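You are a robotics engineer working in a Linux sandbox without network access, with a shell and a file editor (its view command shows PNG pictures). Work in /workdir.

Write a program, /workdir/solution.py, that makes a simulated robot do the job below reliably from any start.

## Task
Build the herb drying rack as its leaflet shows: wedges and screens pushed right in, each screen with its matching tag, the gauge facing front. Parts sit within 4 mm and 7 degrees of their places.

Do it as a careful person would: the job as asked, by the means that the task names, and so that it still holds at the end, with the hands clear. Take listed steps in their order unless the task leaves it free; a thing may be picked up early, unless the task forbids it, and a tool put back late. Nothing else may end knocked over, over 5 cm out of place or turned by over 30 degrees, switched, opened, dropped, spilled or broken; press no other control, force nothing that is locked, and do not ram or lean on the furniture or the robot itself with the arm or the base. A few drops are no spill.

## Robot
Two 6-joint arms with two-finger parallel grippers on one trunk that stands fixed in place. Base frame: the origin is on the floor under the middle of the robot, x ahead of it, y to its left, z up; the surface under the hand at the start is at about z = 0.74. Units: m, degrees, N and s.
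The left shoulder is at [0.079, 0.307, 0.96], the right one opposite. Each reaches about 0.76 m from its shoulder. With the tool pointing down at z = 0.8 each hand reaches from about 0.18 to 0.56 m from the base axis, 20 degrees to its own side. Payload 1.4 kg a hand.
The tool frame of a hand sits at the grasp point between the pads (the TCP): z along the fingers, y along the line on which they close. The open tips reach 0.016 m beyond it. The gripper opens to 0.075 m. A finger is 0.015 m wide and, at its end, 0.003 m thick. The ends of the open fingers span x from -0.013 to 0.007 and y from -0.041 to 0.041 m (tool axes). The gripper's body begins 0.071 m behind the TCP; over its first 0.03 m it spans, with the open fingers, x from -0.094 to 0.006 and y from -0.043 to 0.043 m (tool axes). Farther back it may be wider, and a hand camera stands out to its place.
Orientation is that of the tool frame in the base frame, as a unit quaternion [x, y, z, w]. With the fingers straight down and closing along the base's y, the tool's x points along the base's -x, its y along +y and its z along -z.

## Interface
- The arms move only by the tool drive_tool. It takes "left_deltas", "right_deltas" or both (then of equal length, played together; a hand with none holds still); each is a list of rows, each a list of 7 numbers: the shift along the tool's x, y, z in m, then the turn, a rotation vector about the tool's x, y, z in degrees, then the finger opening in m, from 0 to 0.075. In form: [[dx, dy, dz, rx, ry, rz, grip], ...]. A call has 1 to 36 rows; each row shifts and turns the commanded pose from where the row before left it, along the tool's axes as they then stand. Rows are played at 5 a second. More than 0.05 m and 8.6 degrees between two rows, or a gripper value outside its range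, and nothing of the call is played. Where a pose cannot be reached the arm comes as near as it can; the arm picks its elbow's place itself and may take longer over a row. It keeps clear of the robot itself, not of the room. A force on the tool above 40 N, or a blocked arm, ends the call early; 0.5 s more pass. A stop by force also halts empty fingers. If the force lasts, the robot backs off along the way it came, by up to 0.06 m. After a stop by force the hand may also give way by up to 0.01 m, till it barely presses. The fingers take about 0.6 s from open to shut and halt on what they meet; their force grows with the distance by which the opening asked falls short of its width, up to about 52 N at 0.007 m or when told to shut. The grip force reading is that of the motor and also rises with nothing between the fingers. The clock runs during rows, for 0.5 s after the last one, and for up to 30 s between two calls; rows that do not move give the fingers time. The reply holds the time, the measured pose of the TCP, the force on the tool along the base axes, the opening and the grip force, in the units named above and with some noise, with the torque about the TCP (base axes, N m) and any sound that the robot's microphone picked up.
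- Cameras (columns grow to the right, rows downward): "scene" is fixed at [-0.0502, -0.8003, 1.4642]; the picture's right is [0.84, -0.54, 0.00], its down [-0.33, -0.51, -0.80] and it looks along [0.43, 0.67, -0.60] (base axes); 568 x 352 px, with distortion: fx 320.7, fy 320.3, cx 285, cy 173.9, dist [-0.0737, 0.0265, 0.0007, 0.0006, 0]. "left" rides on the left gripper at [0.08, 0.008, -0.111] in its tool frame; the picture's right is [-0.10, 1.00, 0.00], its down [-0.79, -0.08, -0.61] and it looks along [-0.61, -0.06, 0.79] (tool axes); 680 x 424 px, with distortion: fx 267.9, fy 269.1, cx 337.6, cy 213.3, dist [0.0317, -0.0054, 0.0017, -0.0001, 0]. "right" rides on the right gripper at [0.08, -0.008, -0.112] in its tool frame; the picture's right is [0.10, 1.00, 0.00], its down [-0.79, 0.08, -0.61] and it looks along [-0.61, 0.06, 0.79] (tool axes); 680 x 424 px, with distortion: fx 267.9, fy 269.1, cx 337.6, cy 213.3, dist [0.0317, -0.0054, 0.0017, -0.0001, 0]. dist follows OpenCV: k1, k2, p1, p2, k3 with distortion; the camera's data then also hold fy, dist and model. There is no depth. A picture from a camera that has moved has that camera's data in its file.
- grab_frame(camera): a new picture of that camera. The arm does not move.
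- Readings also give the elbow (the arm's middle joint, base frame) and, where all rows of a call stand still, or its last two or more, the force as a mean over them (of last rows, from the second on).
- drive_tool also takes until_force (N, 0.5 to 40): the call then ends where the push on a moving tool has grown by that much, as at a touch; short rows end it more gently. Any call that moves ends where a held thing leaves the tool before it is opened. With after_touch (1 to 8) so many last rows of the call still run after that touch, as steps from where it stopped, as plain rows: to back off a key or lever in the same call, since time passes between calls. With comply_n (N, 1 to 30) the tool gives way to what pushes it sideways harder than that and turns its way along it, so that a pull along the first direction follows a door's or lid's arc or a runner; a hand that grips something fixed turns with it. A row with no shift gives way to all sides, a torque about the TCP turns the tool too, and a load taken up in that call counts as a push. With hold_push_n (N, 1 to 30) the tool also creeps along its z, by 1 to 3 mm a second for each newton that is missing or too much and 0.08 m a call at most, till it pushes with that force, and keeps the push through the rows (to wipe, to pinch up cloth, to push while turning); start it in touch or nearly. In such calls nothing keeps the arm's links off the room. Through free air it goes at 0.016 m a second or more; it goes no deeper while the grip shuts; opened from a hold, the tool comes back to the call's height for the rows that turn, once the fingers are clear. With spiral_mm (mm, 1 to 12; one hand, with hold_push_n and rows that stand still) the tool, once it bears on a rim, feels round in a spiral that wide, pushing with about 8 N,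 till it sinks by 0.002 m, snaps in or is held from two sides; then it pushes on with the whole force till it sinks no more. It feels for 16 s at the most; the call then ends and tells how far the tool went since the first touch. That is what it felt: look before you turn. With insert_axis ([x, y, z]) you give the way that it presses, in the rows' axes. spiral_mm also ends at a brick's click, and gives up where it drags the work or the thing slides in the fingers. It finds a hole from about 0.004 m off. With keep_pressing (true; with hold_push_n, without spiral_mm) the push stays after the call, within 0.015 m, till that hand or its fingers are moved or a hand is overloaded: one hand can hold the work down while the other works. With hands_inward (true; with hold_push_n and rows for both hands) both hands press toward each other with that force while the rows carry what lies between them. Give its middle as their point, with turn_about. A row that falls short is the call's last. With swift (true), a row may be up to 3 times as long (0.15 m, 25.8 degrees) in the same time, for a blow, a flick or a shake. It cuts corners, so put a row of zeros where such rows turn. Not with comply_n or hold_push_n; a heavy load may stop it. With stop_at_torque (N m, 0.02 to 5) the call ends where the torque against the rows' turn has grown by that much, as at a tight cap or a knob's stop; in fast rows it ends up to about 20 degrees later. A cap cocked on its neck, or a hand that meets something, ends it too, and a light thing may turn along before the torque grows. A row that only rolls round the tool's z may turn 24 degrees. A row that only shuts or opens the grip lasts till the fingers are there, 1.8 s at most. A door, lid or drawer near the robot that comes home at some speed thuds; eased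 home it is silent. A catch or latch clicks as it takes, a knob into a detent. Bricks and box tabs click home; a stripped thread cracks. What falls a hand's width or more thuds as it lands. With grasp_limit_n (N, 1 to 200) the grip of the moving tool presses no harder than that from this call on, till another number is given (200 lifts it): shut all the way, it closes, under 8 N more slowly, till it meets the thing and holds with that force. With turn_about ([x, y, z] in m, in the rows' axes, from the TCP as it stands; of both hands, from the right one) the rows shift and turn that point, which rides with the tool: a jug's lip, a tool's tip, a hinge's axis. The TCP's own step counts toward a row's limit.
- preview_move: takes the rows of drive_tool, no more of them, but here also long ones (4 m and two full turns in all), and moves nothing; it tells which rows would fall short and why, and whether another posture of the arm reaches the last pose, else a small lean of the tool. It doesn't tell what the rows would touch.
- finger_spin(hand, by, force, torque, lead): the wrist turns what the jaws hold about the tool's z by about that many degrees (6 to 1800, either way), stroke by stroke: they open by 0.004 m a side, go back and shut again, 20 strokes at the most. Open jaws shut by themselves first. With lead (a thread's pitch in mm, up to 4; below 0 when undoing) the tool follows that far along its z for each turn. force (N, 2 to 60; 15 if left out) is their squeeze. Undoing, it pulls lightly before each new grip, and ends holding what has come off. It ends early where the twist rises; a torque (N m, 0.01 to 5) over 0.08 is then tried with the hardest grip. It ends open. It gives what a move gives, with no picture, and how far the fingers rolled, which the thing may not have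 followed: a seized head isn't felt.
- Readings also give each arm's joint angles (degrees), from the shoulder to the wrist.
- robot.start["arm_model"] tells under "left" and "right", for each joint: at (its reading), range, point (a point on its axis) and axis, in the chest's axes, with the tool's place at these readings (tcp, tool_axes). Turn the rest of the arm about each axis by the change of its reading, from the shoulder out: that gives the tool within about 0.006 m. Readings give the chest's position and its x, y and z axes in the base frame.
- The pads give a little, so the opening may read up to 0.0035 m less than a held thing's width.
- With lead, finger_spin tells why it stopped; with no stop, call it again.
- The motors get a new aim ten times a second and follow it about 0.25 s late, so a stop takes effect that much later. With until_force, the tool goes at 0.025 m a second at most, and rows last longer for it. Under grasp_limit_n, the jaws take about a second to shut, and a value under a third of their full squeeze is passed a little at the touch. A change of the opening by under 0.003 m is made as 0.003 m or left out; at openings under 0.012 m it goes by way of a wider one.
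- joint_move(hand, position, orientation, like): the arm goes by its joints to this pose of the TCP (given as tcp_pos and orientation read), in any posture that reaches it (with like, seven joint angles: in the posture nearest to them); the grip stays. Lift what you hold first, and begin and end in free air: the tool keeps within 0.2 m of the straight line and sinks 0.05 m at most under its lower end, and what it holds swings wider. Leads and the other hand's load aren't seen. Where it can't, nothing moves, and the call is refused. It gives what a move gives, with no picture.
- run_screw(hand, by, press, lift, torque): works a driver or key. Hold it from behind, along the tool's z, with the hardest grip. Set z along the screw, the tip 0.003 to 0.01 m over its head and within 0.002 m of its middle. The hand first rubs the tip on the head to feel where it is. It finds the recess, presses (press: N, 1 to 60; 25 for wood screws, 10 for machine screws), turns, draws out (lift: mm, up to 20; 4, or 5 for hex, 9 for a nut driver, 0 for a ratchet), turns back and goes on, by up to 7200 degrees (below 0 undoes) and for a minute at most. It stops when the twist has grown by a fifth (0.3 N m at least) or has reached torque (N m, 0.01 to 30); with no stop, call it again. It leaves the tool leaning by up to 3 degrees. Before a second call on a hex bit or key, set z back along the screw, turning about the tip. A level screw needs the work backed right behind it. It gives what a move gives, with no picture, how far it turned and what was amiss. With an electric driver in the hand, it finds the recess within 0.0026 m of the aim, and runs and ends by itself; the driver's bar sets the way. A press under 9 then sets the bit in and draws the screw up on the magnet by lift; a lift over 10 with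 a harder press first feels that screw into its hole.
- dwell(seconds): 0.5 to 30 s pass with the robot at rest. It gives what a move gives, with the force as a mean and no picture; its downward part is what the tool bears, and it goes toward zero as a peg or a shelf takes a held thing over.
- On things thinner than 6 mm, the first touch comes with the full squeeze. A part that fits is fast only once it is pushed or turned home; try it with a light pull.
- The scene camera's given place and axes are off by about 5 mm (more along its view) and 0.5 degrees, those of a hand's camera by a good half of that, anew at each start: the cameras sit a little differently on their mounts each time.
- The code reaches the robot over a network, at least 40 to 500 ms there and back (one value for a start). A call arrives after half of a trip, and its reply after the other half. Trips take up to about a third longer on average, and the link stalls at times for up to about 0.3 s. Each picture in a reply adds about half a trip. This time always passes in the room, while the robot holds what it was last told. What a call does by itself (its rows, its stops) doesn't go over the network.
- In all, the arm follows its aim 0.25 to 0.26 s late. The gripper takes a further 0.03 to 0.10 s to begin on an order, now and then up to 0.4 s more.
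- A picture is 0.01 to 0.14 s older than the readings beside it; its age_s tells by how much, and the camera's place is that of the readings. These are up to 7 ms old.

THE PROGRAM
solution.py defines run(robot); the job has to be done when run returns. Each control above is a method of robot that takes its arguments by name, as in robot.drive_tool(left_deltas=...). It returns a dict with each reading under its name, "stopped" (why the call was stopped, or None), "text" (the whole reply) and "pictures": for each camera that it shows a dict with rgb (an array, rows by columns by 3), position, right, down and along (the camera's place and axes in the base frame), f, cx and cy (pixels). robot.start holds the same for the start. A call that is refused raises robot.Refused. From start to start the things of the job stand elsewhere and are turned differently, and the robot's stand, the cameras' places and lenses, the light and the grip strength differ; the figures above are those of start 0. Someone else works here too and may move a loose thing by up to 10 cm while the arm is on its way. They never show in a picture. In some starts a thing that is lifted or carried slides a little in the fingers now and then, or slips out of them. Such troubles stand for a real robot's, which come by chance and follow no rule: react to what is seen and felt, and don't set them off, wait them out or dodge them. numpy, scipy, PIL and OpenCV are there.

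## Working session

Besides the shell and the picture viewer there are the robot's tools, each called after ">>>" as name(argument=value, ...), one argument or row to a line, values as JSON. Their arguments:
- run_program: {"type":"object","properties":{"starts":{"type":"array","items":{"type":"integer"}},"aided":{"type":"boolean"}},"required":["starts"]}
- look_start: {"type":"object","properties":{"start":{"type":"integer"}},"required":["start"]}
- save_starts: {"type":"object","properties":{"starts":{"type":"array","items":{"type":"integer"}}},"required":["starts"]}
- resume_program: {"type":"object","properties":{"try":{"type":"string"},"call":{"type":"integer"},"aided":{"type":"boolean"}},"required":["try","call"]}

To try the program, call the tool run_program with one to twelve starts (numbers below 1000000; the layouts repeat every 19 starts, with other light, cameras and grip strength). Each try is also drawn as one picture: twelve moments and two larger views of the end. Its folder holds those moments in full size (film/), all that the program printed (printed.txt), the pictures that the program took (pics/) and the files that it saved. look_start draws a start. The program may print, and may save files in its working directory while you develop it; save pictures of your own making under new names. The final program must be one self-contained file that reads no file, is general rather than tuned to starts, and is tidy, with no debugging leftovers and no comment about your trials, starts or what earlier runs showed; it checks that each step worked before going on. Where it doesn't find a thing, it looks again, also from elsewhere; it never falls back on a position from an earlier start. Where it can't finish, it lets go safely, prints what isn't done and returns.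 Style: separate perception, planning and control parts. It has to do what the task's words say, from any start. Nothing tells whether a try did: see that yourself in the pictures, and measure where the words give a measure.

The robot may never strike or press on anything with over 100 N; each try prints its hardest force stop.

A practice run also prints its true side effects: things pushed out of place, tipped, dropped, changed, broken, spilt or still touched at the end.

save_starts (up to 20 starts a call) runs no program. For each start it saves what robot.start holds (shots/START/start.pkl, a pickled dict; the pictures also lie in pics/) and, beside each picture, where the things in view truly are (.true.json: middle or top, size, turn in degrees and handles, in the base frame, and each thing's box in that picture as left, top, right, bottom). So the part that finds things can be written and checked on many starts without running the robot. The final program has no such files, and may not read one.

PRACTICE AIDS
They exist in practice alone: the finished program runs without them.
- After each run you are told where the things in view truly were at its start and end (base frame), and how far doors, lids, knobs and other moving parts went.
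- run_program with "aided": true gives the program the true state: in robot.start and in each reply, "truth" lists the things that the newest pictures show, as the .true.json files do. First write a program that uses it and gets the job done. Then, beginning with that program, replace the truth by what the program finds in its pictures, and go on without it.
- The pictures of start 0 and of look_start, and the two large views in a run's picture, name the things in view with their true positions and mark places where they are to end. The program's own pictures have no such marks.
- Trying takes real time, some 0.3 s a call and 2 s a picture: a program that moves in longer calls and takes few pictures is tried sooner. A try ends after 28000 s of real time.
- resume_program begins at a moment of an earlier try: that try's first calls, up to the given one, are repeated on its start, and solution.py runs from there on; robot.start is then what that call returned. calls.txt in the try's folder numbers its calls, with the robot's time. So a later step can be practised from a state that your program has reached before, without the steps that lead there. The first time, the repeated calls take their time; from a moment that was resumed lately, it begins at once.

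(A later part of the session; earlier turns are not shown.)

```bash
cd /workdir && cat src/42_picture.py src/44_world.py
```

```text
# ==================================================================================================
# Perception: edges and colours in a picture
# ==================================================================================================

GAMMA = 2.2
DARK_FLOOR = (25 / 255) ** GAMMA
EDGE_BINS = 12
COLOUR_WEIGHT = 0.7
EVIDENCE_UNIT = 1 / 40

# Each paint's hue in degrees and its saturation, each followed by its tolerance.
PAINTS = {
    "teal": (120, 65, 0.2, 0.17), "pine": (29, 9, 0.58, 0.2), "cherry": (22, 6, 0.62, 0.15),
    "walnut": (22, 6, 0.6, 0.15), "red": (7, 8, 0.72, 0.2), "brass": (36, 16, 0.85, 0.24),
    "dial": (40, 120, 0.1, 0.28), "nettle": (86, 22, 0.65, 0.28), "nettle bed": (78, 18, 0.7, 0.3),
    "calendula": (25, 8, 0.92, 0.19), "calendula bed": (25, 8, 0.95, 0.2), "lavender": (295, 35, 0.42, 0.22),
    "lavender bed": (295, 35, 0.42, 0.22), "chamomile": (44, 11, 0.8, 0.26), "chamomile bed": (42, 10, 0.72, 0.28),
}


class Lens:
    """A pinhole camera; pictures are straightened to fit it."""

    def __init__(self, data):
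        self.height, self.width = data["rgb"].shape[:2]
        self.focal, self.middle = data["f"], np.array([data["cx"], data["cy"]])
        actual, ideal = (np.array([[data["f"], 0, data["cx"]], [0, fy, data["cy"]], [0, 0, 1]])
                         for fy in (data.get("fy", data["f"]), data["f"]))
        self.maps = cv2.initUndistortRectifyMap(actual, np.array(data.get("dist", np.zeros(5)), float), None, ideal,
                                                (self.width, self.height), cv2.CV_32FC1)
        self.usable = cv2.erode(self.straighten(np.ones((self.height, self.width), np.float32)), np.ones((9, 9)),
                                borderValue=0) > 0.99

    def straighten(self, image):
        return cv2.remap(image, *self.maps, cv2.INTER_CUBIC)

    def pixels(self, points):
        """The pixels of points in the camera's axes."""
        return points[..., :2] / np.maximum(points[..., 2:], 1e-3) * self.focal + self.middle

    def cells(self, points, step=1):
        """The same as indices into a flattened image, which may be coarser by a step; points out of
        view land on the unusable border."""
        scale = np.float32(self.focal / step) / np.maximum(points[..., 2], np.float32(1e-3))
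        columns, rows = (np.clip(points[..., axis] * scale + np.float32((self.middle[axis] + 0.5) / step), 0, size // step - 1)
                         .astype(np.int32) for axis, size in enumerate((self.width, self.height)))
        return rows * (self.width // step) + columns

    def shows(self, points):
        return self.usable.take(self.cells(points)) & (points[..., 2] > 0.03)

    def rays(self, pixels):
        return np.concatenate([(pixels - self.middle) / self.focal, np.ones(pixels.shape[:-1] + (1,))], -1)


def colour_contrast(change):
    """One number for a relative change of the three colours, with weight on a change of hue."""
    grey = change.mean(-1, keepdims=True)
    return np.sqrt(grey[..., 0] ** 2 + 4 * ((change - grey) ** 2).sum(-1))


def edge_strength(contrast):
    return np.clip((contrast - 0.04) / 0.2, 0, 1)


def direction_bins(normal_u, normal_v):
    slopes = normal_v / (np.abs(normal_u) + np.float32(1e-12)) * np.sign(normal_u + np.float32(1e-20))
    return (np.arctan(slopes) * np.float32(EDGE_BINS / np.pi) + np.float32(EDGE_BINS + 0.5)).astype(np.int32) % EDGE_BINS


def map_step(sigma):
    """By how much a map with this blur may be coarser than the picture."""
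    return 1 if sigma <= 2 else 2 if sigma <= 4 else 4


def coarser(image, step):
    size = image.shape[1] // step, image.shape[0] // step
    return cv2.resize(image[:size[1] * step, :size[0] * step].astype(np.float32), size, interpolation=cv2.INTER_AREA)


def blurred(image, sigma, step):
    """A blurred copy of an image, coarser by a step."""
    working = map_step(sigma)
    result = cv2.GaussianBlur(coarser(image, working), (0, 0), sigma / working)
    return cv2.resize(result, (image.shape[1] // step, image.shape[0] // step))


def packed(evidence):
    return np.clip(np.rint(evidence / EVIDENCE_UNIT), -127, 127).astype(np.int8)


class Picture:
    """A hand camera's picture.  pose is where it was taken from, free marks what the arms don't hide."""

    def __init__(self, rgb, lens, arm, free):
        self.lens, self.arm, self.free = lens, arm, free
        self.light = np.maximum(lens.straighten((rgb.astype(np.float32) / 255) ** GAMMA), 0)
        self.pose = arm.camera.pose
        self.matched, self.fits = False, {}
        self._maps = {}

    def edge_offsets(self, pixels, normals, sigma):
        """How far across from each pixel the picture has an edge, and how sure that is (0 to 1)."""
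        across = np.arange(-int(3 * sigma) - 2, int(3 * sigma) + 2.1, 0.5)
        along = np.linspace(-2, 2, 3)
        grid = (pixels[:, None, None] + across[:, None, None] * normals[:, None, None]
                + along[:, None] * (normals[:, ::-1] * (-1, 1))[:, None, None]).astype(np.float32)
        grid = grid.reshape(len(pixels), -1, 2)
        profile = cv2.remap(self.light, grid, None, cv2.INTER_LINEAR, borderMode=cv2.BORDER_REPLICATE)
        profile = profile.reshape(len(pixels), len(across), len(along), 3).mean(2)
        level = profile.mean((1, 2), keepdims=True) + DARK_FLOOR
        contrast = colour_contrast((profile[:, 4:] - profile[:, :-4]) / level / GAMMA)
        before, here, after = contrast[:, :-2], contrast[:, 1:-1], contrast[:, 2:]
        peak = (here >= before) & (here > after)
        places = across[3:-3] + peak * 0.25 * (before - after) / np.minimum(before - 2 * here + after, -1e-9)
        weights = peak * edge_strength(here) * np.exp(-0.5 * (places / sigma) ** 2)
        total = weights.sum(1)
        return (weights * places).sum(1) / (total + 1e-9), total / (total + 0.15)

    def shows(self, points):
        """Whether points, in the board's frame, fall on free pixels."""
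        return self.free.take(self.lens.cells(transform(invert(self.pose), points)))

    @cached_property
    def _thin_edges(self):
        """The pixels on thinned edges: their flat indices, strengths and directions."""
        logs = cv2.GaussianBlur(np.log(self.light + DARK_FLOOR) / GAMMA, (0, 0), 0.7)
        grey = logs.mean(2, keepdims=True)
        channels = np.concatenate([grey, 2 * (logs - grey)], 2)
        du, dv = (cv2.Sobel(channels, cv2.CV_32F, *order, scale=0.3) for order in ((1, 0), (0, 1)))
        uu, vv, uv = (np.einsum("ijk,ijk->ij", a, b) for a, b in ((du, du), (dv, dv), (du, dv)))
        contrast, angle = np.sqrt(np.hypot(uu - vv, 2 * uv)), 0.5 * np.arctan2(2 * uv, uu - vv)
        rows, columns = np.indices(angle.shape, np.float32)
        strength = edge_strength(contrast) * self.free
        for sign in (1, -1):
            beside = cv2.remap(contrast, columns + sign * np.cos(angle), rows + sign * np.sin(angle), cv2.INTER_LINEAR)
            strength[contrast < beside] = 0
        indices = np.flatnonzero(strength)
        return indices, strength.take(indices), angle.take(indices)

    def edge_evidence(self, bins, points, sigma):
        """For points in the camera's axes, the log odds of an edge of some direction near each,
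        against the clutter around."""
        step = map_step(sigma)
        if sigma not in self._maps:
            indices, strength, angle = self._thin_edges
            floor, free, edges, maps = 0.03 / sigma, coarser(self.free, step) > 0.9, np.zeros(self.free.shape, np.float32), []
            for direction in np.arange(EDGE_BINS) * np.pi / EDGE_BINS:
                edges.put(indices, strength * np.exp(11 * (np.cos(2 * (angle - direction)) - 1)))
                near, around = blurred(edges, sigma, step), blurred(edges, 8 + 3 * sigma, step)
                maps.append(packed(np.log((floor + near) / (floor + around)) * free))
            self._maps[sigma] = np.array(maps)
        maps = self._maps[sigma]
        return maps.take(bins * maps[0].size + self.lens.cells(points, step)) * np.float32(EVIDENCE_UNIT)

    @cached_property
    def _hsv(self):
        return cv2.cvtColor(coarser(self.light, 2) ** np.float32(1 / GAMMA), cv2.COLOR_RGB2HSV)

    def paint_evidence(self, paint, points, sigma, spot=False):
        """For points in the camera's axes, from -1 to 1, whether they have a paint's colour.  For a
        mere spot of it, wide stretches of that colour count for little."""
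        step, key = max(2, map_step(sigma)), (paint, sigma, spot)
        if key not in self._maps:
            hue, hue_tolerance, saturation, saturation_tolerance = PAINTS[paint]
            hues, saturations, values = cv2.split(self._hsv)
            off = np.square(np.square(((hues - hue + 180) % 360 - 180) / hue_tolerance))
            off += np.square(np.square((saturations - saturation) / saturation_tolerance))
            evidence = (2 / (1 + off) - 1) * np.clip((values - 0.03) / 0.07, 0, 1) * coarser(self.free, 2)
            evidence[(evidence < 0) & (values > 0.97)] *= 0.2
            if spot:
                evidence -= np.clip(1.5 * blurred(np.maximum(evidence, 0), 16, 1) - 0.4, 0, 1) * (evidence > 0)
            self._maps[key] = packed(blurred(evidence, sigma / 2, step // 2) * (coarser(self.free, step) > 0.9))
        return self._maps[key].take(self.lens.cells(points, step)) * np.float32(EVIDENCE_UNIT)


def edge_geometry(lens, camera, edges):
    """For edge samples in the board's frame: pixels, normals in the picture, how each sample moves
    along its normal with a twist of its body, and pixels per metre across and along the edge."""
    local = edges.moved(invert(camera))
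    depth = np.maximum(local.points[:, 2:], 1e-3)
    slopes = local.points[:, :2] / depth
    tangents = (local.ways[:, :2] - slopes * local.ways[:, 2:]) * lens.focal / depth
    normals = unit(tangents)[:, ::-1] * (-1, 1)
    pushes = np.column_stack([normals, -(normals * slopes).sum(1)]) * lens.focal / depth @ camera[:3, :3].T
    return (lens.pixels(local.points), normals, np.hstack([pushes, np.cross(edges.points, pushes)]),
            length(pushes), length(tangents))


def edge_weights(trust, lines, across_scale, along_pixels):
    """Weights of edge samples, such that a whole line counts no more than its model is worth."""
    weights = trust * np.minimum(along_pixels / 3, 1) / 0.5 ** 2
    line_variance = 0.25 ** 2 + (0.2 * MM * across_scale) ** 2
    return weights / (1 + 0.5 * line_variance * np.bincount(lines, weights)[lines])


def edge_equations(picture, camera, body, edges, sigma):
    """The normal equations for the twist that would lay edges of a body on those of a picture."""
    pixels, normals, rows, across, along = edge_geometry(picture.lens, camera, edges.moved(body.pose))
    offsets, trust = picture.edge_offsets(pixels, normals, sigma)
    weights = edge_weights(trust, edges.labels, across, along * body.shape.spacing) / max(1, sigma) ** 2
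    return (rows.T * weights) @ rows, rows.T @ (weights * offsets)


def applied(matrices, vectors):
    """Each of many matrices times each of many vectors, with the components on the last axis."""
    products = matrices.reshape(-1, vectors.shape[1]).astype(np.float32) @ vectors.T.astype(np.float32)
    return np.swapaxes(products.reshape(len(matrices), -1, len(vectors)), 1, 2)


def match_scores(shape, poses, picture, sigma, hidden=(False, False)):
    """How well a shape, at each of many poses, explains the edges and colours of a picture.  hidden
    marks edge and face samples to leave out.  The more blurred the picture, the fewer samples are used."""
    every = 1 + sigma // 2
    (edges, edges_seen), (faces, faces_seen) = ((samples[::every], (seen & ~np.asarray(out))[:, ::every])
                                                for (samples, seen), out in zip(shape.sketch, hidden))
    placed = invert(picture.pose) @ poses
    views = np.argmax((invert(placed)[:, :3, 3] - shape.centre).astype(np.float32) @ VIEW_DIRECTIONS.T, 1)
    rotations = placed[:, :3, :3]
    carried = np.concatenate([rotations, np.cross(placed[:, :3, 3:], rotations, axis=1)], 2)[:, :2]
    normals = applied(carried, np.hstack([np.cross(edges.points, edges.ways), edges.ways]))
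    points = applied(placed[:, :3], np.pad(edges.points, ((0, 0), (0, 1)), constant_values=1))
    evidence = picture.edge_evidence(direction_bins(normals[..., 0], normals[..., 1]), points, sigma)
    scores = (evidence * edges_seen[views]).mean(1)
    for paint in np.unique(faces.labels):
        painted = faces.labels == paint
        points = applied(placed[:, :3], np.pad(faces.points[painted], ((0, 0), (0, 1)), constant_values=1))
        evidence = picture.paint_evidence(paint, points, sigma, shape.small) * faces_seen[:, painted][views]
        scores += COLOUR_WEIGHT * evidence.sum(1) / len(faces)
    return scores


def climb_peaks(score, samples, widths, sigmas, rng, peaks, size=14, children=60):
    """Finds separate peaks of a score, starting from rows of parameters.  Each peak gets a small
    population that evolves while the pictures are blurred less and less; weak peaks drop out.
    widths are the parameters' rough peak widths.  Returns the best rows and their scores."""
    scores = np.concatenate([score(chunk, sigmas[0]) for chunk in np.array_split(samples, 1 + len(samples) // 1500)])
    seeds = []
    while len(seeds) < peaks and np.isfinite(scores).any():
        seeds.append(samples[scores.argmax()])
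        scores[length((samples - seeds[-1]) / widths) < 1.5] = -np.inf
    groups = np.array(seeds)[:, None] + 0.6 * widths * rng.normal(size=(len(seeds), children, len(widths)))
    groups[:, 0] = seeds
    for number, sigma in enumerate(sigmas):
        scores = score(groups.reshape(-1, len(widths)), sigma).reshape(groups.shape[:2])
        kept = np.argsort(-scores.max(1))[:max(3, int(peaks * 0.85 ** number))]
        best = np.take_along_axis(groups[kept], np.argsort(-scores[kept], 1)[:, :size, None], 1)
        picks = best[np.arange(len(best))[:, None], rng.integers(size, size=(3, len(best), children))]
        trials = (picks[0] + best[:, :1]) / 2 + rng.uniform(0.3, 1.1, picks.shape[1:3] + (1,)) * (picks[1] - picks[2])
        groups = np.concatenate([best, trials], 1)
    return best[:, 0], scores[kept].max(1)


# ==================================================================================================
# Perception: fitting the estimate to pictures
# ==================================================================================================

USUAL_BOARD = shift_mm(445, -40, 752)
BOARD_SPREAD = spread((60, 90, 1), (0.02, 0.02, 5))
SEARCH_ABOVE = 2.5          # pixels of doubt from which edges are no longer matched without a search
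EDGE_SIGMAS = (2.5, 2, 1.6, 1.3, 1, 1, 0.8, 0.8)
GOOD_FIT = 0.35
GOOD_PICTURE = 0.5


def read_tool(reply, side):
    return make_pose(reply[side + "_tcp_pos"], Rotation.from_quat(reply[side + "_orientation"]).as_matrix())


def read_joints(reply, side):
    return solve_joints(invert(ARM_ROOTS[side]) @ read_tool(reply, side))


def hand_hulls(opening):
    """The faces of convex solids that cover a hand's fingers and body."""
    fingers = [(hull + opening / 2 * Y) * (1, side, 1) for hull in FINGER_HULLS for side in (1, -1)]
    return [np.unique(ConvexHull(points).equations.round(6), axis=0) - (0, 0, 0, 0.7 * MM)
            for points in [box_corners(HAND_BODY), *fingers]]


@dataclass
class Fit:
    """How a body's expected look agrees with a picture; extent is its visible edges in pixels."""
    edges: float
    colour: float
    extent: float

    @property
    def score(self):
        return self.edges + 0.4 * self.colour

    @staticmethod
    def joined(fits):
        extent = sum(fit.extent for fit in fits)
        edges, colour = sum(np.array([fit.edges, fit.colour]) * fit.extent for fit in fits) / max(extent, 1)
        return Fit(edges, colour, extent)


class Sight:
    """Everything that can hide something from an arm's camera, as it stands at one moment."""

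    def __init__(self, world, arm):
        self.lens, self.mount = world.lenses[arm], arm.camera.value
        self.bodies = [(body.shape, invert(body.pose)) for body in world.bodies if body.known]
        other = world.other_arm(arm)
        self.own_hulls, self.other_hulls = hand_hulls(arm.opening), hand_hulls(other.opening)
        self.other_tool = other.pose
        behind_hand = (SPHERE_LINKS != 6) | (SPHERE_RADII != HAND_BODY_SPHERE)
        self.spheres = sphere_centres(other.links_at(other.joints))[behind_hand], SPHERE_RADII[behind_hand]

    def behind_arms(self, camera, points):
        hidden = spheres_hide(camera[:3, 3], points, *self.spheres)
        for tool, hulls in ((camera @ invert(self.mount), self.own_hulls), (self.other_tool, self.other_hulls)):
            eye, local = place_of(invert(tool), camera[:3, 3]), transform(invert(tool), points)
            for planes in hulls:
                hidden |= hull_hides(eye, local, planes)
        return hidden

    def behind_bodies(self, camera, points):
        points, hidden = points + 1.5 * MM * unit(camera[:3, 3] - points), np.zeros(len(points), bool)
        for shape, back in self.bodies:
            eye, local = place_of(back, camera[:3, 3]), transform(back, points)
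            near = boxes_hide(eye, local, shape.bounds) & ~hidden
            hidden[near] = boxes_hide(eye, local[near], shape.boxes)
        return hidden

    def sees(self, camera, points, free=None):
        """Which points are in view; a picture's free pixels may stand in for the arms."""
        local = transform(invert(camera), points)
        seen = self.lens.shows(local)
        if seen.any():
            seen[seen] = ~self.behind_arms(camera, points[seen]) if free is None else free.take(self.lens.cells(local[seen]))
            seen[seen] = ~self.behind_bodies(camera, points[seen])
        return seen

    def visible(self, camera, body, samples, free=None):
        return samples[self.sees(camera, transform(body.pose, samples.lifted()), free)]

    def free_pixels(self, camera):
        lens = self.lens
        grid = np.stack(np.meshgrid(np.arange(1.5, lens.width, 4), np.arange(1.5, lens.height, 4)), -1)
        hidden = self.behind_arms(camera, transform(camera, lens.rays(grid).reshape(-1, 3))).reshape(grid.shape[:2])
        hidden = cv2.resize(hidden.astype(np.uint8), (lens.width, lens.height), interpolation=cv2.INTER_NEAREST)
        return lens.usable & (hidden == 0)


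class World:
    """What is believed about the robot and the things, and how pictures improve that."""

    def __init__(self, start):
        self.estimate = Estimate()
        self.rng = np.random.default_rng(0)
        self.robot = self.estimate.add(Frame(None, invert(USUAL_BOARD)), np.zeros(6))
        self.estimate.loosen(self.robot, BOARD_SPREAD, np.eye(4))
        self.arms, self.lenses = [Arm(side, self.robot) for side in SIDES], {}
        for arm in self.arms:
            data = start["pictures"][arm.side]
            axes = Rotation.from_matrix(np.column_stack([data["right"], data["down"], data["along"]])).as_matrix()
            arm.camera.value = invert(read_tool(start, arm.side)) @ make_pose(data["position"], axes)
            arm.joints = read_joints(start, arm.side)
            self.estimate.add(arm.parent, ROOT_ERROR_SPREAD)
            self.estimate.add(arm, JOINT_ERROR_SPREAD)
            self.estimate.add(arm.camera, CAMERA_ERROR_SPREAD)
            self.lenses[arm] = Lens(data)
        self.board = Body("work board", board_shape())
        self.bodies = [self.board]
        self.base = self.add(Body("rack base", base_shape(), None, BASE_PLACE), spread((0.7, 0.7, 0.1), (0, 0, 0.2)))
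        self.searching = True           # whether there may be parts in places that aren't known
        self.seats = leaflet_seats()
        self.parts = [self.add(Part(seat.kind), np.zeros(6)) for seat in self.seats]
        self.first_belief = self.estimate.values(), self.estimate.covariance.copy()

    def forget(self):
        """Goes back to what was believed before the first picture."""
        self.estimate.apply(self.first_belief[0], np.zeros(self.estimate.size))
        self.estimate.covariance = self.first_belief[1].copy()

    def add(self, body, spreads):
        self.bodies.append(body)
        return self.estimate.add(body, spreads)

    def other_arm(self, arm):
        return next(other for other in self.arms if other is not arm)

    def load_of(self, arm):
        return next((body for body in self.bodies if body.parent is arm), None)

    def picture(self, arm, rgb):
        return Picture(rgb, self.lenses[arm], arm, Sight(self, arm).free_pixels(arm.camera.pose))

    def fit_of(self, picture, body, sight=None):
        sight, camera = sight or Sight(self, picture.arm), picture.pose
        edges, faces = (sight.visible(camera, body, samples, picture.free).moved(body.pose)
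                        for samples in (body.shape.edges, body.shape.sketch[1][0]))
        if len(edges) < 8:
            return Fit(0.0, 0.0, 0.0)
        _, normals, _, _, along = edge_geometry(picture.lens, camera, edges)
        bins = direction_bins(normals[:, 0], normals[:, 1])
        evidence = picture.edge_evidence(bins, transform(invert(camera), edges.points), 1)
        colour = sum(picture.paint_evidence(paint, transform(invert(camera), faces.points[faces.labels == paint]), 1).sum()
                     for paint in np.unique(faces.labels))
        return Fit(evidence @ along / along.sum(), colour / max(len(faces), 5), along.sum() * body.shape.spacing)

    def _doubt(self, arm, edges, covariance):
        """By how many pixels edges may lie from where they are expected, at one standard deviation."""
        rows = edge_geometry(self.lenses[arm], arm.camera.pose, edges)[2]
        return float(np.sqrt(np.percentile(((rows @ covariance) * rows).sum(1), 80)))

    def _search(self, picture, sight, bodies, covariance, doubt):
        """The move, in the board's frame, that best lays a rigid group of bodies on a picture."""
        picture.pose, axes = picture.arm.camera.pose, make_pose(bodies[0].centre)
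        mapping = adjoint(invert(axes))
        root = np.linalg.cholesky(mapping @ covariance @ mapping.T + 1e-12 * np.eye(6))
        placed = [(body.shape, invert(axes) @ body.pose,
                   [sight.behind_bodies(picture.pose, transform(body.pose, samples.lifted())) for samples, _ in body.shape.sketch])
                  for body in bodies]
        gain = 400 if bodies[0] is self.board else 50 / bodies[0].shape.radius

        def score(rows, sigma):
            changes = axes @ twist_pose(rows @ root.T)
            fit = sum(match_scores(shape, changes @ pose, picture, sigma, hidden) * shape.radius for shape, pose, hidden in placed)
            return gain * fit - 0.5 * (rows ** 2).sum(1)

        sigmas = [sigma for sigma in (16, 8, 4, 2) if sigma < max(doubt, 5) for _ in range(4)]
        samples = self.rng.normal(size=(30 * len(sigmas) ** 2, 6))
        best = climb_peaks(score, samples, np.full(6, 0.8), sigmas + [2, 2], self.rng, 2 * len(sigmas) - 4)[0][0]
        return axes @ twist_pose(root @ best) @ invert(axes)

    def _rough_fit(self, picture, sight, bodies, values, correction, forced):
        """Searches for a group of bodies, led by the first, if its place in the picture is in doubt;
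        returns the new correction."""
        arm, estimate, frame = picture.arm, self.estimate, bodies[0]
        edges = [sight.visible(arm.camera.pose, body, body.shape.sketch[0][0]).moved(body.pose) for body in bodies]
        bodies, edges = [b for b, e in zip(bodies, edges) if len(e) > 15 or b is self.board], Samples.joined(edges)
        if not bodies or len(edges) < 15:
            return correction
        unknowns = slice(0, estimate.size) if frame is self.board else frame.slot
        prior = estimate.covariance[unknowns, unknowns]
        jacobian = estimate.relative_jacobian(frame, arm.camera)[:, unknowns]
        covariance = jacobian @ prior @ jacobian.T
        doubt = self._doubt(arm, edges, covariance)
        if doubt < SEARCH_ABOVE and not forced:
            return correction
        change = self._search(picture, sight, bodies, covariance * (4 if forced else 1), doubt)
        wanted, correction = invert(arm.camera.pose) @ change @ frame.pose, correction.copy()
        for _ in range(4):
            jacobian = estimate.relative_jacobian(frame, arm.camera, frame.pose)[:, unknowns]
            missing = pose_twist(invert(frame.pose) @ arm.camera.pose @ wanted) + jacobian @ correction[unknowns]
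            correction[unknowns] = prior @ jacobian.T @ np.linalg.solve(jacobian @ prior @ jacobian.T + 1e-10 * np.eye(6), missing)
            estimate.apply(values, correction)
        return correction

    def _fit_edges(self, picture, bodies, forced):
        """Moves all unknowns to where the bodies' edges lie on the picture's; returns their covariance."""
        arm, estimate = picture.arm, self.estimate
        values, correction, sight = estimate.values(), np.zeros(estimate.size), Sight(self, arm)
        for body in bodies:
            group = [b for b in bodies if not isinstance(b.parent, Arm)] if body is self.board else [body]
            correction = self._rough_fit(picture, sight, group, values, correction, forced and body is self.board)
        for step, sigma in enumerate(EDGE_SIGMAS):
            if step % 4 == 0:
                sight = Sight(self, arm)
                seen = [(body, sight.visible(arm.camera.pose, body, body.shape.edges)) for body in bodies]
            information, pull = np.zeros((estimate.size, estimate.size)), np.zeros(estimate.size)
            for body, edges in seen:
                if len(edges) >= 8:
                    matrix, vector = edge_equations(picture, arm.camera.pose, body, edges, sigma)
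                    jacobian = estimate.relative_jacobian(body, arm.camera)
                    information += jacobian.T @ matrix @ jacobian
                    pull += jacobian.T @ vector
            covariance = estimate.narrowed(information)
            correction = covariance @ (pull + information @ correction)
            estimate.apply(values, correction)
        picture.pose = arm.camera.pose
        return covariance

    def fuse(self, picture):
        """Improves the estimate with a new picture.  Bodies that aren't where they were thought to be
        are left out.  Sets picture.fits, and returns whether the picture could be matched at all."""
        values, bodies = self.estimate.values(), [body for body in self.bodies if body.known]
        forced = False
        for _ in range(4):
            covariance = self._fit_edges(picture, bodies, forced)
            sight = Sight(self, picture.arm)
            fits = {body: self.fit_of(picture, body, sight) for body in bodies}
            picture.fits.update(fits)
            matched = Fit.joined(fits.values()).edges > GOOD_PICTURE
            astray = [body for body in bodies[1:] if fits[body].extent and fits[body].score < GOOD_FIT]
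            if matched and not astray:
                self.estimate.covariance = covariance
                return True
            self.estimate.apply(values, np.zeros(self.estimate.size))
            if forced and not matched and not astray:
                break
            if matched or forced:
                bodies = [body for body in bodies if body not in astray]
            forced = not matched
        picture.pose = picture.arm.camera.pose
        return False

    def lay_on(self, pictures, part, pose, spreads):
        """Takes a part to lie near a pose, fits it to earlier pictures, and returns how well they show it."""
        axes, row, information = make_pose(place_of(pose, part.shape.centre)), np.zeros(6), np.eye(6)
        root = adjoint(axes) * spreads
        part.parent, part.value, part.known = None, pose, True
        sight = Sight(self, self.arms[0])
        seen = [(picture, sight.visible(picture.pose, part, part.shape.edges, picture.free)) for picture in pictures]
        for sigma in EDGE_SIGMAS:
            information, pull = np.eye(6), -row
            for picture, edges in seen:
                if len(edges) >= 8:
                    matrix, vector = edge_equations(picture, picture.pose, part, edges, sigma)
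                    information, pull = information + root.T @ matrix @ root, pull + root.T @ vector
            row = row + np.linalg.solve(information, pull)
            part.value = axes @ twist_pose(spreads * row) @ invert(axes) @ pose
        self.estimate.reset(part, None, part.value, spreads * np.minimum(0.3 + 2 * np.sqrt(np.diag(np.linalg.inv(information))), 1), axes)
        sight = Sight(self, self.arms[0])
        return Fit.joined([self.fit_of(picture, part, sight) for picture in pictures])
```

```bash
cd /workdir && cat src/46_find.py src/50_space.py src/54_views.py
```

```text
# ==================================================================================================
# Perception: finding parts that lie about
# ==================================================================================================

TABLE_LEVEL = -BOARD_THICKNESS * MM
WORK_AREA = np.array([[-260, -600], [260, 520]]) * MM
LYING_FLAT = spread((2, 2, 0.15), (0.2, 0.2, 3))
LYING_ASKEW = spread(2, 4)
IN_HOLDER = spread((0.8, 0.8, 0.4), (0.3, 0.3, 1))
PICTURES_PER_POSE = 4


class Ground:
    """The heights of all that a loose part could lie on."""
    CELL = 2 * MM

    def __init__(self, world, part):
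        self.origin = WORK_AREA[0] - 0.15
        self.heights = np.full(((WORK_AREA[1] + 0.15 - self.origin) / self.CELL).astype(int), TABLE_LEVEL, np.float32)
        solids = [transform(body.pose, box_corners(box)) for body in world.bodies for box in body.shape.boxes
                  if body.known and body is not part and not isinstance(body.parent, Arm)]
        for corners in sorted(solids, key=lambda corners: corners[:, 2].max()):
            if corners[:, 2].min() < 30 * MM:
                outline = np.rint((corners[:, :2] - self.origin) / self.CELL).astype(np.int32)[:, ::-1]
                cv2.fillConvexPoly(self.heights, cv2.convexHull(outline), float(corners[:, 2].max()))
        self.heights = cv2.erode(self.heights, np.ones((3, 3)))

    def under(self, points):
        cells = np.clip(np.rint((points[..., :2] - self.origin) / self.CELL).astype(int), 0, np.array(self.heights.shape) - 1)
        return self.heights[cells[..., 0], cells[..., 1]]

    def dropped(self, points, poses):
        """The poses, raised or lowered till one of some points on them touches."""
        points = applied(poses[:, :3], np.pad(points, ((0, 0), (0, 1)), constant_values=1))
        return shifted(poses, (self.under(points) - points[..., 2]).max(-1)[..., None] * Z)


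def area_grid(spacing):
    return np.stack(np.meshgrid(*(np.arange(low, high, spacing) for low, high in WORK_AREA.T)), -1).reshape(-1, 2)


def near_board(world, places):
    return (np.abs(places) < world.board.shape.bounds[0, 3:5] + 40 * MM).all(1)


def colour_map(shape, pictures, places, ground):
    """How much some pictures show a shape's paints over places on the ground."""
    levels = [place_of(pose, shape.mass_centre)[2] for pose, _ in shape.rests]
    results, paints = [], np.unique(shape.sketch[1][0].labels)
    for level in (min(levels), min(max(levels), 30 * MM)):
        points = np.column_stack([places, ground.under(places) + level])
        totals, counts = np.zeros(len(places)), np.ones(len(places))
        for picture in pictures:
            local = transform(invert(picture.pose), points)
            totals += np.max([picture.paint_evidence(paint, local, 2, shape.small) for paint in paints], 0)
            counts += picture.shows(points)
        results.append(totals / counts)
    return np.max(results, 0)


def view_scores(shape, poses, pictures, sigma):
    """How well a shape at many poses explains the pictures that show each pose best."""
    centres = place_of(poses, shape.centre)
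    weights = np.array([p.shows(centres) * np.minimum(0.25 / length(centres - p.pose[:3, 3]), 1) ** 2 for p in pictures])
    weights[weights < np.sort(weights, 0)[-min(len(pictures), PICTURES_PER_POSE)]] = 0
    scores = np.zeros(len(poses))
    for picture, weight in zip(pictures, weights):
        if weight.any():
            scores[weight > 0] += weight[weight > 0] * match_scores(shape, poses[weight > 0], picture, sigma)
    return scores / (weights.sum(0) + 0.35)


def lying_places(world, part, pictures, near=None, reach=0.15):
    """Poses in which a part might lie, best first, each with its score and the spread to give it.
    The search covers the whole work area, or the reach around a point."""
    shape, ground, rng = part.shape, Ground(world, part), world.rng
    ways = [(pose, steady) for pose, steady in shape.rests if pose[2, 2] > 0.99 or not part.kind.level]
    rests, supports = np.array([pose for pose, _ in ways]), shape.probes[:90]
    likelihoods = np.array([steady + 20 * DEG * shape.small + 40 * DEG * (pose[2, 2] > 0.99) for pose, steady in ways])
    large, places = not shape.small, area_grid(5 * MM)
    if near is not None:
        places = places[np.argsort(length(places - near[:2]))[:int(np.pi * (reach / (5 * MM)) ** 2)]]
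    odds = np.exp((4 if large else 6) * colour_map(shape, pictures, places, ground))
    odds *= np.where(ground.under(places) > 1 * MM, 0.1, 1) * np.where(near_board(world, places), 1, 0.2)
    count = min(16000, 3000 + 12 * len(places)) if large else min(30000, 16000 + 6 * len(places))
    samples = np.column_stack([places[rng.choice(len(places), count, p=odds / odds.sum())] + rng.normal(0, 3 * MM, (count, 2)),
                               rng.normal(0, (4 if large else 18) * DEG, (count, 2)) * (rng.random((count, 1)) < 0.3),
                               rng.uniform(-np.pi, np.pi, count),
                               rng.choice(len(rests), count, p=likelihoods / likelihoods.sum())])

    def poses_of(rows, lean=1):
        upright = turn(Z, rows[:, 4]) @ rests[np.rint(rows[:, 5]).astype(int)]
        leaning = turn(X, lean * rows[:, 2]) @ turn(Y, lean * rows[:, 3]) @ upright
        return ground.dropped(supports, shifted(leaning, np.pad(rows[:, :2], ((0, 0), (0, 1)))))

    def score(rows, sigma):
        poses = poses_of(rows)
        raised = place_of(poses, shape.mass_centre)[:, 2] - rests[np.rint(rows[:, 5]).astype(int), 2] @ [*shape.mass_centre, 1]
        return view_scores(shape, poses, pictures, sigma) - 0.12 * (raised > 6 * MM) - 0.08 * length(rows[:, 2:4])

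    widths = np.array([15 * MM, 15 * MM, 2 * DEG, 2 * DEG, 12 * DEG, 1e-6] if large else
                      [7 * MM, 7 * MM, 6 * DEG, 6 * DEG, 25 * DEG, 1e-6])
    sigmas = [8, 8, 8, 4, 4, 4, 2, 2, 2, 2] if large else [4, 4, 2, 2, 2, 2, 1, 1, 1, 1]
    rows, scores = climb_peaks(score, samples, widths, sigmas, rng, 10 + count // 600)
    result = []
    for pose, flat, value in zip(poses_of(rows), poses_of(rows, 0), scores):
        under = ground.under(transform(flat, shape.mass_centre + 8 * MM * sphere_directions(12)))
        level = np.ptp(under) < 1 * MM and gap_between(pose, flat)[1] < 8 * DEG and gap_between(pose, flat)[0] < 6 * MM
        result.append((flat, value, LYING_FLAT) if level else (pose, value, LYING_ASKEW))
    for pose in HOLDER_POSES.get(part.name, ()):
        if near is None or length(pose[:2, 3] - near[:2]) < reach:
            result.append((pose, view_scores(shape, pose[None], pictures, 2)[0] + 0.1, IN_HOLDER))
    return sorted(result, key=lambda place: -place[1])


def distinct_places(places, count, distance, angle=np.pi):
    """The first few places of a list that differ from each other by a distance or an angle."""
    result = []
    for place in places:
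        gaps = [gap_between(place[0], other[0]) for other in result]
        if len(result) < count and all(shift > distance or turned > angle for shift, turned in gaps):
            result.append(place)
    return result


def best_place(world, part, close, others, near):
    """Lays a part where it best explains some close pictures of the ground near a point; returns that fit."""
    part.known = False
    places = distinct_places(lying_places(world, part, close + others, near, 35 * MM), 4, 4 * MM, 12 * DEG)
    scores = [world.lay_on(close, part, pose, spreads).score + 0.3 * score for pose, score, spreads in places]
    pose, _, spreads = places[np.argmax(scores)]
    return world.lay_on(close, part, pose, spreads)


# ==================================================================================================
# Planning: clearances and paths
# ==================================================================================================

AMPLE = 40 * MM             # clearances are not told apart beyond this
TRAVEL_CLEARANCE = 15 * MM
TRAVEL_ROOM = 2 * DEG
SELF_CLEARANCE = 15 * MM
STEEPEST_TRAY = 20 * DEG

# The surroundings, with a margin for how they vary: in the board's frame the table, the wall on the
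# left and the other things on the right, then the leaning leaflet; in the robot's frame its stand.
TABLE = np.array([block((-260, 900), 3000, (-200, -BOARD_THICKNESS))[0], block(3000, (570, 900), 3000)[0],
                  block((-200, 300), (-900, -590), (-50, 22))[0]])
LEAFLET = shift_mm(200, -45, -BOARD_THICKNESS) @ turn(Y, 33 * DEG), np.array([block((0, 200), 600, (0, 340))[0]])
UNEXPLORED = np.array([block((-230, 260), 1100, (-50, 60))[0]])
STAND = np.array([block((-100, 175), 860, (775, 848))[0], block((-200, 40), 140, (0, 2000))[0]])

FINGER_SLACK = np.clip(-FINGER_POINTS[:, 2] * 0.03, 0, None)
MOVING_SPHERES = SPHERE_LINKS >= 2
ROOT_SPHERES = np.flatnonzero(SPHERE_LINKS <= 1)
HAND_SPHERES = np.flatnonzero(SPHERE_LINKS == 6)


def hand_spheres(opening):
    """Centres and radii, in the tool's axes, that cover a hand."""
    spheres = ARM_SPHERES[6]
    return (np.vstack([both_fingers(FINGER_POINTS, opening), spheres[:, :3]]),
            np.concatenate([FINGER_SLACK, FINGER_SLACK, spheres[:, 3]]))


def coarse_spheres(arm, joints, opening, load=None):
    """A few spheres that cover an arm, its fingers and what they hold, for each row of joints."""
    links = arm.links_at(joints)
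    fingers = both_fingers(np.array([[0, 2, 6], [-8, 5, -14], [-5, 10, -40], [-35, 10, -40], [-70, 12, -58]]) * MM, opening)
    radii = np.tile(np.array([13, 20, 22, 24, 28]) * MM, 2)
    if load is not None:
        fingers = np.vstack([fingers, transform(load.value, load.shape.probes[::4])])
        radii = np.pad(radii, (0, len(fingers) - len(radii)), constant_values=3 * MM)
    centres = np.concatenate([sphere_centres(links), transform(links[..., 6, :, :], fingers)], -2)
    return centres, np.broadcast_to(np.concatenate([SPHERE_RADII, radii]), centres.shape[:-1])


class Solids:
    """Boxes at their poses, and the clearance of groups of spheres from them."""

    def __init__(self, placed):
        self.items = []
        for pose, boxes in placed:
            corners = transform(pose, box_corners(boxes))
            self.items.append((invert(pose), boxes, corners.min(0), corners.max(0)))

    def clearance(self, centres, radii):
        """centres is groups x spheres x 3; the result has one number for each group."""
        result = np.full(len(centres), AMPLE)
        lows, highs = centres - radii[:, None], centres + radii[:, None]
        group_lows, group_highs = lows.min(1), highs.max(1)
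        for back, boxes, low, high in self.items:
            groups = np.flatnonzero(((group_lows < high + result[:, None]) & (group_highs > low - result[:, None])).all(1))
            reach = result[groups, None]
            near = lows[groups, :, 2] < high[2] + reach
            for axis in (0, 1):
                near &= (lows[groups, :, axis] < high[axis] + reach) & (highs[groups, :, axis] > low[axis] - reach)
            rows, spheres = np.nonzero(near)
            distances = box_distance(transform(back, centres[groups[rows], spheres]), boxes).min(1) - radii[spheres]
            np.minimum.at(result, groups[rows], distances)
        return result


def sphere_gaps(centres, radii, others, other_radii):
    """The least gap between each group of spheres and other spheres, which may be fixed."""
    squares = ((centres ** 2).sum(-1)[..., None] + (others ** 2).sum(-1)[..., None, :]
               - 2 * centres @ np.swapaxes(others, -1, -2))
    return (np.sqrt(np.maximum(squares, 0)) - radii[..., None] - other_radii).min((-1, -2))


class Space:
    """The room that an arm has.  `moved` maps bodies to other poses than their own, or to None to
    leave them out; `other_joints` are postures of the other arm to keep clear of, if not its own."""

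    def __init__(self, world, arm, moved=None, other_joints=None):
        self.arm, self.load = arm, world.load_of(arm)
        poses = {body: body.pose for body in world.bodies if body.known and not isinstance(body.parent, Arm)}
        poses.update(moved or {})
        placed = [(pose, body.shape.boxes) for body, pose in poses.items() if pose is not None]
        placed += [(np.eye(4), UNEXPLORED)] * world.searching
        self.solids = Solids([(np.eye(4), TABLE), *placed, LEAFLET, (world.robot.pose, STAND)])
        other = world.other_arm(arm)
        other_joints = other.joints[None] if other_joints is None else np.reshape(other_joints, (-1, 6))
        centres, radii = coarse_spheres(other, other_joints, other.opening, world.load_of(other))
        self.others = centres.reshape(-1, 3), radii.ravel()

    def apart(self, joints):
        """The least clearance from the other arm in any of some postures."""
        return sphere_gaps(*coarse_spheres(self.arm, joints, FULL_OPENING, self.load), *self.others).min() - SELF_CLEARANCE

    def clearance(self, joints, opening, load=None):
        """For each row of joints, the least gap of the arm, and of a load given as points in the
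        tool's axes, to anything else."""
        links = self.arm.links_at(joints)
        points, radii = hand_spheres(opening)
        if load is not None:
            points, radii = np.vstack([points, load]), np.pad(radii, (0, len(load)))
        arm_centres = sphere_centres(links)
        between = MOVING_SPHERES & (SPHERE_LINKS < 6)
        centres = np.concatenate([transform(links[:, 6], points), arm_centres[:, between]], 1)
        radii = np.concatenate([radii, SPHERE_RADII[between]])
        gaps = [self.solids.clearance(centres, radii)]
        bulk = np.flatnonzero((radii > 5 * MM) | (np.arange(len(radii)) % 9 == 0))
        gaps.append(sphere_gaps(arm_centres[:, HAND_SPHERES], SPHERE_RADII[HAND_SPHERES],
                                arm_centres[:, ROOT_SPHERES], SPHERE_RADII[ROOT_SPHERES]))
        if len(self.others[0]):
            gaps.append(sphere_gaps(centres[:, bulk], radii[bulk], *self.others) - SELF_CLEARANCE)
            gaps.append(sphere_gaps(arm_centres, SPHERE_RADII, *self.others) - SELF_CLEARANCE)
        return np.min(gaps, 0)


def shortest_checked_path(weights, start, goal, checked_weight, most_checks):
    """The cheapest way through a graph whose weights are only hopeful until they have been checked."""
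    weights, checked = weights.copy(), set()
    while len(checked) < most_checks:
        costs, previous = dijkstra(weights, indices=start, return_predecessors=True)
        if not np.isfinite(costs[goal]):
            break
        path = [goal]
        while path[-1] != start:
            path.append(previous[path[-1]])
        path.reverse()
        unchecked = [edge for edge in zip(path, path[1:]) if edge not in checked]
        if not unchecked:
            return path
        for edge in unchecked:
            checked.add(edge)
            weights[edge] = checked_weight(*edge)
            if np.isinf(weights[edge]):
                break
    return None


JOINT_LEVERS = np.array([0.5, 0.5, 0.45, 0.28, 0.2, 0.12])


def joint_line(start, end, spacing):
    count = 1 + int(length((end - start) * JOINT_LEVERS) / spacing)
    return np.linspace(start, end, count + 1)


def plan_path(world, arm, goal, opening, space=None):
    """Closely spaced joint rows from where an arm is to a goal, with the clearance at each, or None."""
    space, start, part, rng = space or Space(world, arm), arm.joints, world.load_of(arm), world.rng
    load = None if part is None else transform(part.value, part.shape.probes)
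    ends = np.array([start, goal])
    end_gaps, end_rooms = space.clearance(ends, opening, load), joint_room(ends)

    def allowed(joints):
        away = length((joints[:, None] - ends) * JOINT_LEVERS)
        needed = np.minimum((end_gaps - 0.7 * MM - 0.1 * np.minimum(away, 0.01) + 0.15 * np.maximum(away - 0.02, 0)).min(1),
                            TRAVEL_CLEARANCE)
        good = joint_room(joints) >= min(TRAVEL_ROOM, end_rooms.min() - 0.01 * DEG)
        if part is not None and part.kind.level:
            uprights = (arm.links_at(np.vstack([joints, ends]))[:, 6] @ part.value)[:, 2, 2]
            good &= uprights[:-2] >= min(np.cos(STEEPEST_TRAY), uprights[-2:].min() - 0.02)
        if good.any():
            good[good] = space.clearance(joints[good], opening, load) >= needed[good]
        return good

    def weight(i, j):
        line = joint_line(nodes[i], nodes[j], 6 * MM)
        return weights[i, j] if allowed(line[2::6]).all() and allowed(line).all() else np.inf

    tools = arm.links_at(ends)[:, 6]
    for count in (0, 60, 200, 500):
        fractions = np.clip(rng.uniform(-0.4, 1.4, count), 0, 1)
        scale = rng.choice([0.03, 0.07, 0.15], (count, 1))
        vias = shifted(blend(*tools, fractions), scale * (rng.normal(0, 0.6, (count, 3)) + (-0.3, 0, 0.7)))
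        vias[:, :3, :3] = turn(Z, rng.normal(0, 2 * scale[:, 0]))[:, :3, :3] @ vias[:, :3, :3]
        loose = start + fractions[:, None] * (goal - start) + 0.6 * scale * rng.normal(size=(count, 6)) / JOINT_LEVERS
        vias = np.vstack([arm.joints_for(vias), loose[::2]])
        nodes = np.vstack([ends, vias[allowed(vias)]])
        weights = length((nodes[:, None] - nodes) * JOINT_LEVERS) ** 1.15 + 0.02
        path = shortest_checked_path(weights, 0, 1, weight, 2 + count)
        if path is not None:
            rows = np.vstack([start, *(joint_line(nodes[i], nodes[j], 3 * MM)[1:] for i, j in zip(path, path[1:]))])
            return rows, space.clearance(rows, opening, load)
    return None


def parking_postures(world, arm, postures):
    """Raised postures of an arm, those first that best keep out of the way of the other arm's postures."""
    rng, count = world.rng, 200
    side = np.sign(ARM_ROOTS[arm.side][1, 3])
    places = rng.uniform((0.18, 0.1, 0.98), (0.36, 0.6, 1.15), (count, 3)) * (1, side, 1)
    tools = aimed_tool(places, side * rng.uniform(-20, 50, count) * DEG, rng.uniform(5, 60, count) * DEG)
    joints = arm.joints_for(world.robot.pose @ tools)
    good = joint_room(joints) > 2 * TRAVEL_ROOM
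    good &= Space(world, arm, other_joints=postures).clearance(joints, arm.opening) > 0.7 * AMPLE
    others = world.other_arm(arm).links_at(postures)[:, 6, :3, 3]
    apart = length(transform(world.robot.pose, places[good])[:, None] - others).min(1)
    return joints[good][np.argsort(0.2 * length((joints[good] - arm.joints) * JOINT_LEVERS) - np.minimum(apart, 0.45))]


# ==================================================================================================
# Planning: where to take pictures from
# ==================================================================================================

VIEW_ROOM = 4 * DEG
VIEW_CLEARANCE = 18 * MM
VIEWS_COMPARED = 24


def point_rows(points):
    """How points shift with a twist about the origin: three rows for each point."""
    return np.vstack([np.hstack([np.eye(3), np.cross(np.eye(3), point).T]) for point in points])


def view_postures(world, arm, space, foci, distances, lowest, shunned):
    """Random free postures whose camera has one of the foci in view, from none of the shunned directions."""
    rng, count = world.rng, 1500
    focus = foci[rng.integers(len(foci), size=count)]
    outward = focus - arm.parent.pose[:3, 3]
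    tools = aimed_tool(np.zeros(3), np.arctan2(outward[:, 1], outward[:, 0]) + rng.normal(0, 50 * DEG, count),
                       rng.uniform(-25, 95, count) * DEG, rng.normal(0, 40 * DEG, count))
    rays = unit(world.lenses[arm].rays(rng.uniform((190, 60), (490, 200), (count, 2))))
    in_tool = transform(arm.camera.value, rays * rng.uniform(*distances, (count, 1)))
    tools[:, :3, 3] = focus - (tools[:, :3, :3] @ in_tool[..., None])[..., 0]
    joints, eyes = arm.joints_for(tools), place_of(tools, arm.camera.value[:3, 3])
    good = (joint_room(joints) > VIEW_ROOM) & (np.minimum(tools[:, 2, 3], eyes[:, 2]) > lowest)
    for eye in shunned:
        good &= (unit(eyes - focus) * unit(eye - focus)).sum(1) < np.cos(25 * DEG)
    joints = joints[good][:12 * VIEWS_COMPARED]
    return joints[space.clearance(joints, arm.opening) > VIEW_CLEARANCE][:VIEWS_COMPARED] if len(joints) else joints


def ranked_views(world, spaces, foci, distances, worth, lowest=0.0, shunned=()):
    """Pairs of an arm and its joints, the most worthwhile first; `spaces` has the room of each arm
    that may move, and worth(arm, sight) rates an arm as it stands."""
    views = []
    for arm, space in spaces.items():
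        sight, present = Sight(world, arm), arm.joints
        for joints in view_postures(world, arm, space, np.reshape(foci, (-1, 3)), distances, lowest, shunned):
            arm.joints = joints
            views.append((worth(arm, sight) * np.exp(-0.25 * length((joints - present) * JOINT_LEVERS)), arm, joints))
            arm.joints = present
    return [(arm, joints) for value, arm, joints in sorted(views, key=lambda view: -view[0]) if value > 0]


def measuring_worth(world, bodies, question):
    """Rates a view by how much it would sharpen some quantities, given as rows over the unknowns."""
    estimate = world.estimate
    before = np.trace(question @ estimate.covariance @ question.T)

    def worth(arm, sight):
        camera, information = arm.camera.pose, np.zeros((estimate.size, estimate.size))
        for body in bodies:
            few = body.shape.sketch[0][0]
            edges = sight.visible(camera, body, few).moved(body.pose)
            if len(edges) >= 8:
                _, _, rows, across, along = edge_geometry(sight.lens, camera, edges)
                share = 0.3 * len(body.shape.edges) / len(few)
                weights = edge_weights(share, edges.labels, across, along * body.shape.spacing)
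                jacobian = estimate.relative_jacobian(body, arm.camera)
                information += jacobian.T @ ((rows.T * weights) @ rows) @ jacobian
        return np.log(before / np.trace(question @ estimate.narrowed(information) @ question.T))

    return worth


def sharpness(sight, camera, points):
    """From 0 to 1, how well a camera shows small things at points on the ground."""
    offsets = camera[:3, 3] - points
    return sight.sees(camera, points) * np.minimum(0.3 / length(offsets), 1) ** 2 * np.clip(1.5 * unit(offsets)[:, 2], 0, 1)


def covering_worth(points, needs):
    """Rates a view by how much it shows of ground that needs looking at."""
    return lambda arm, sight: needs @ sharpness(sight, arm.camera.pose, points)
```

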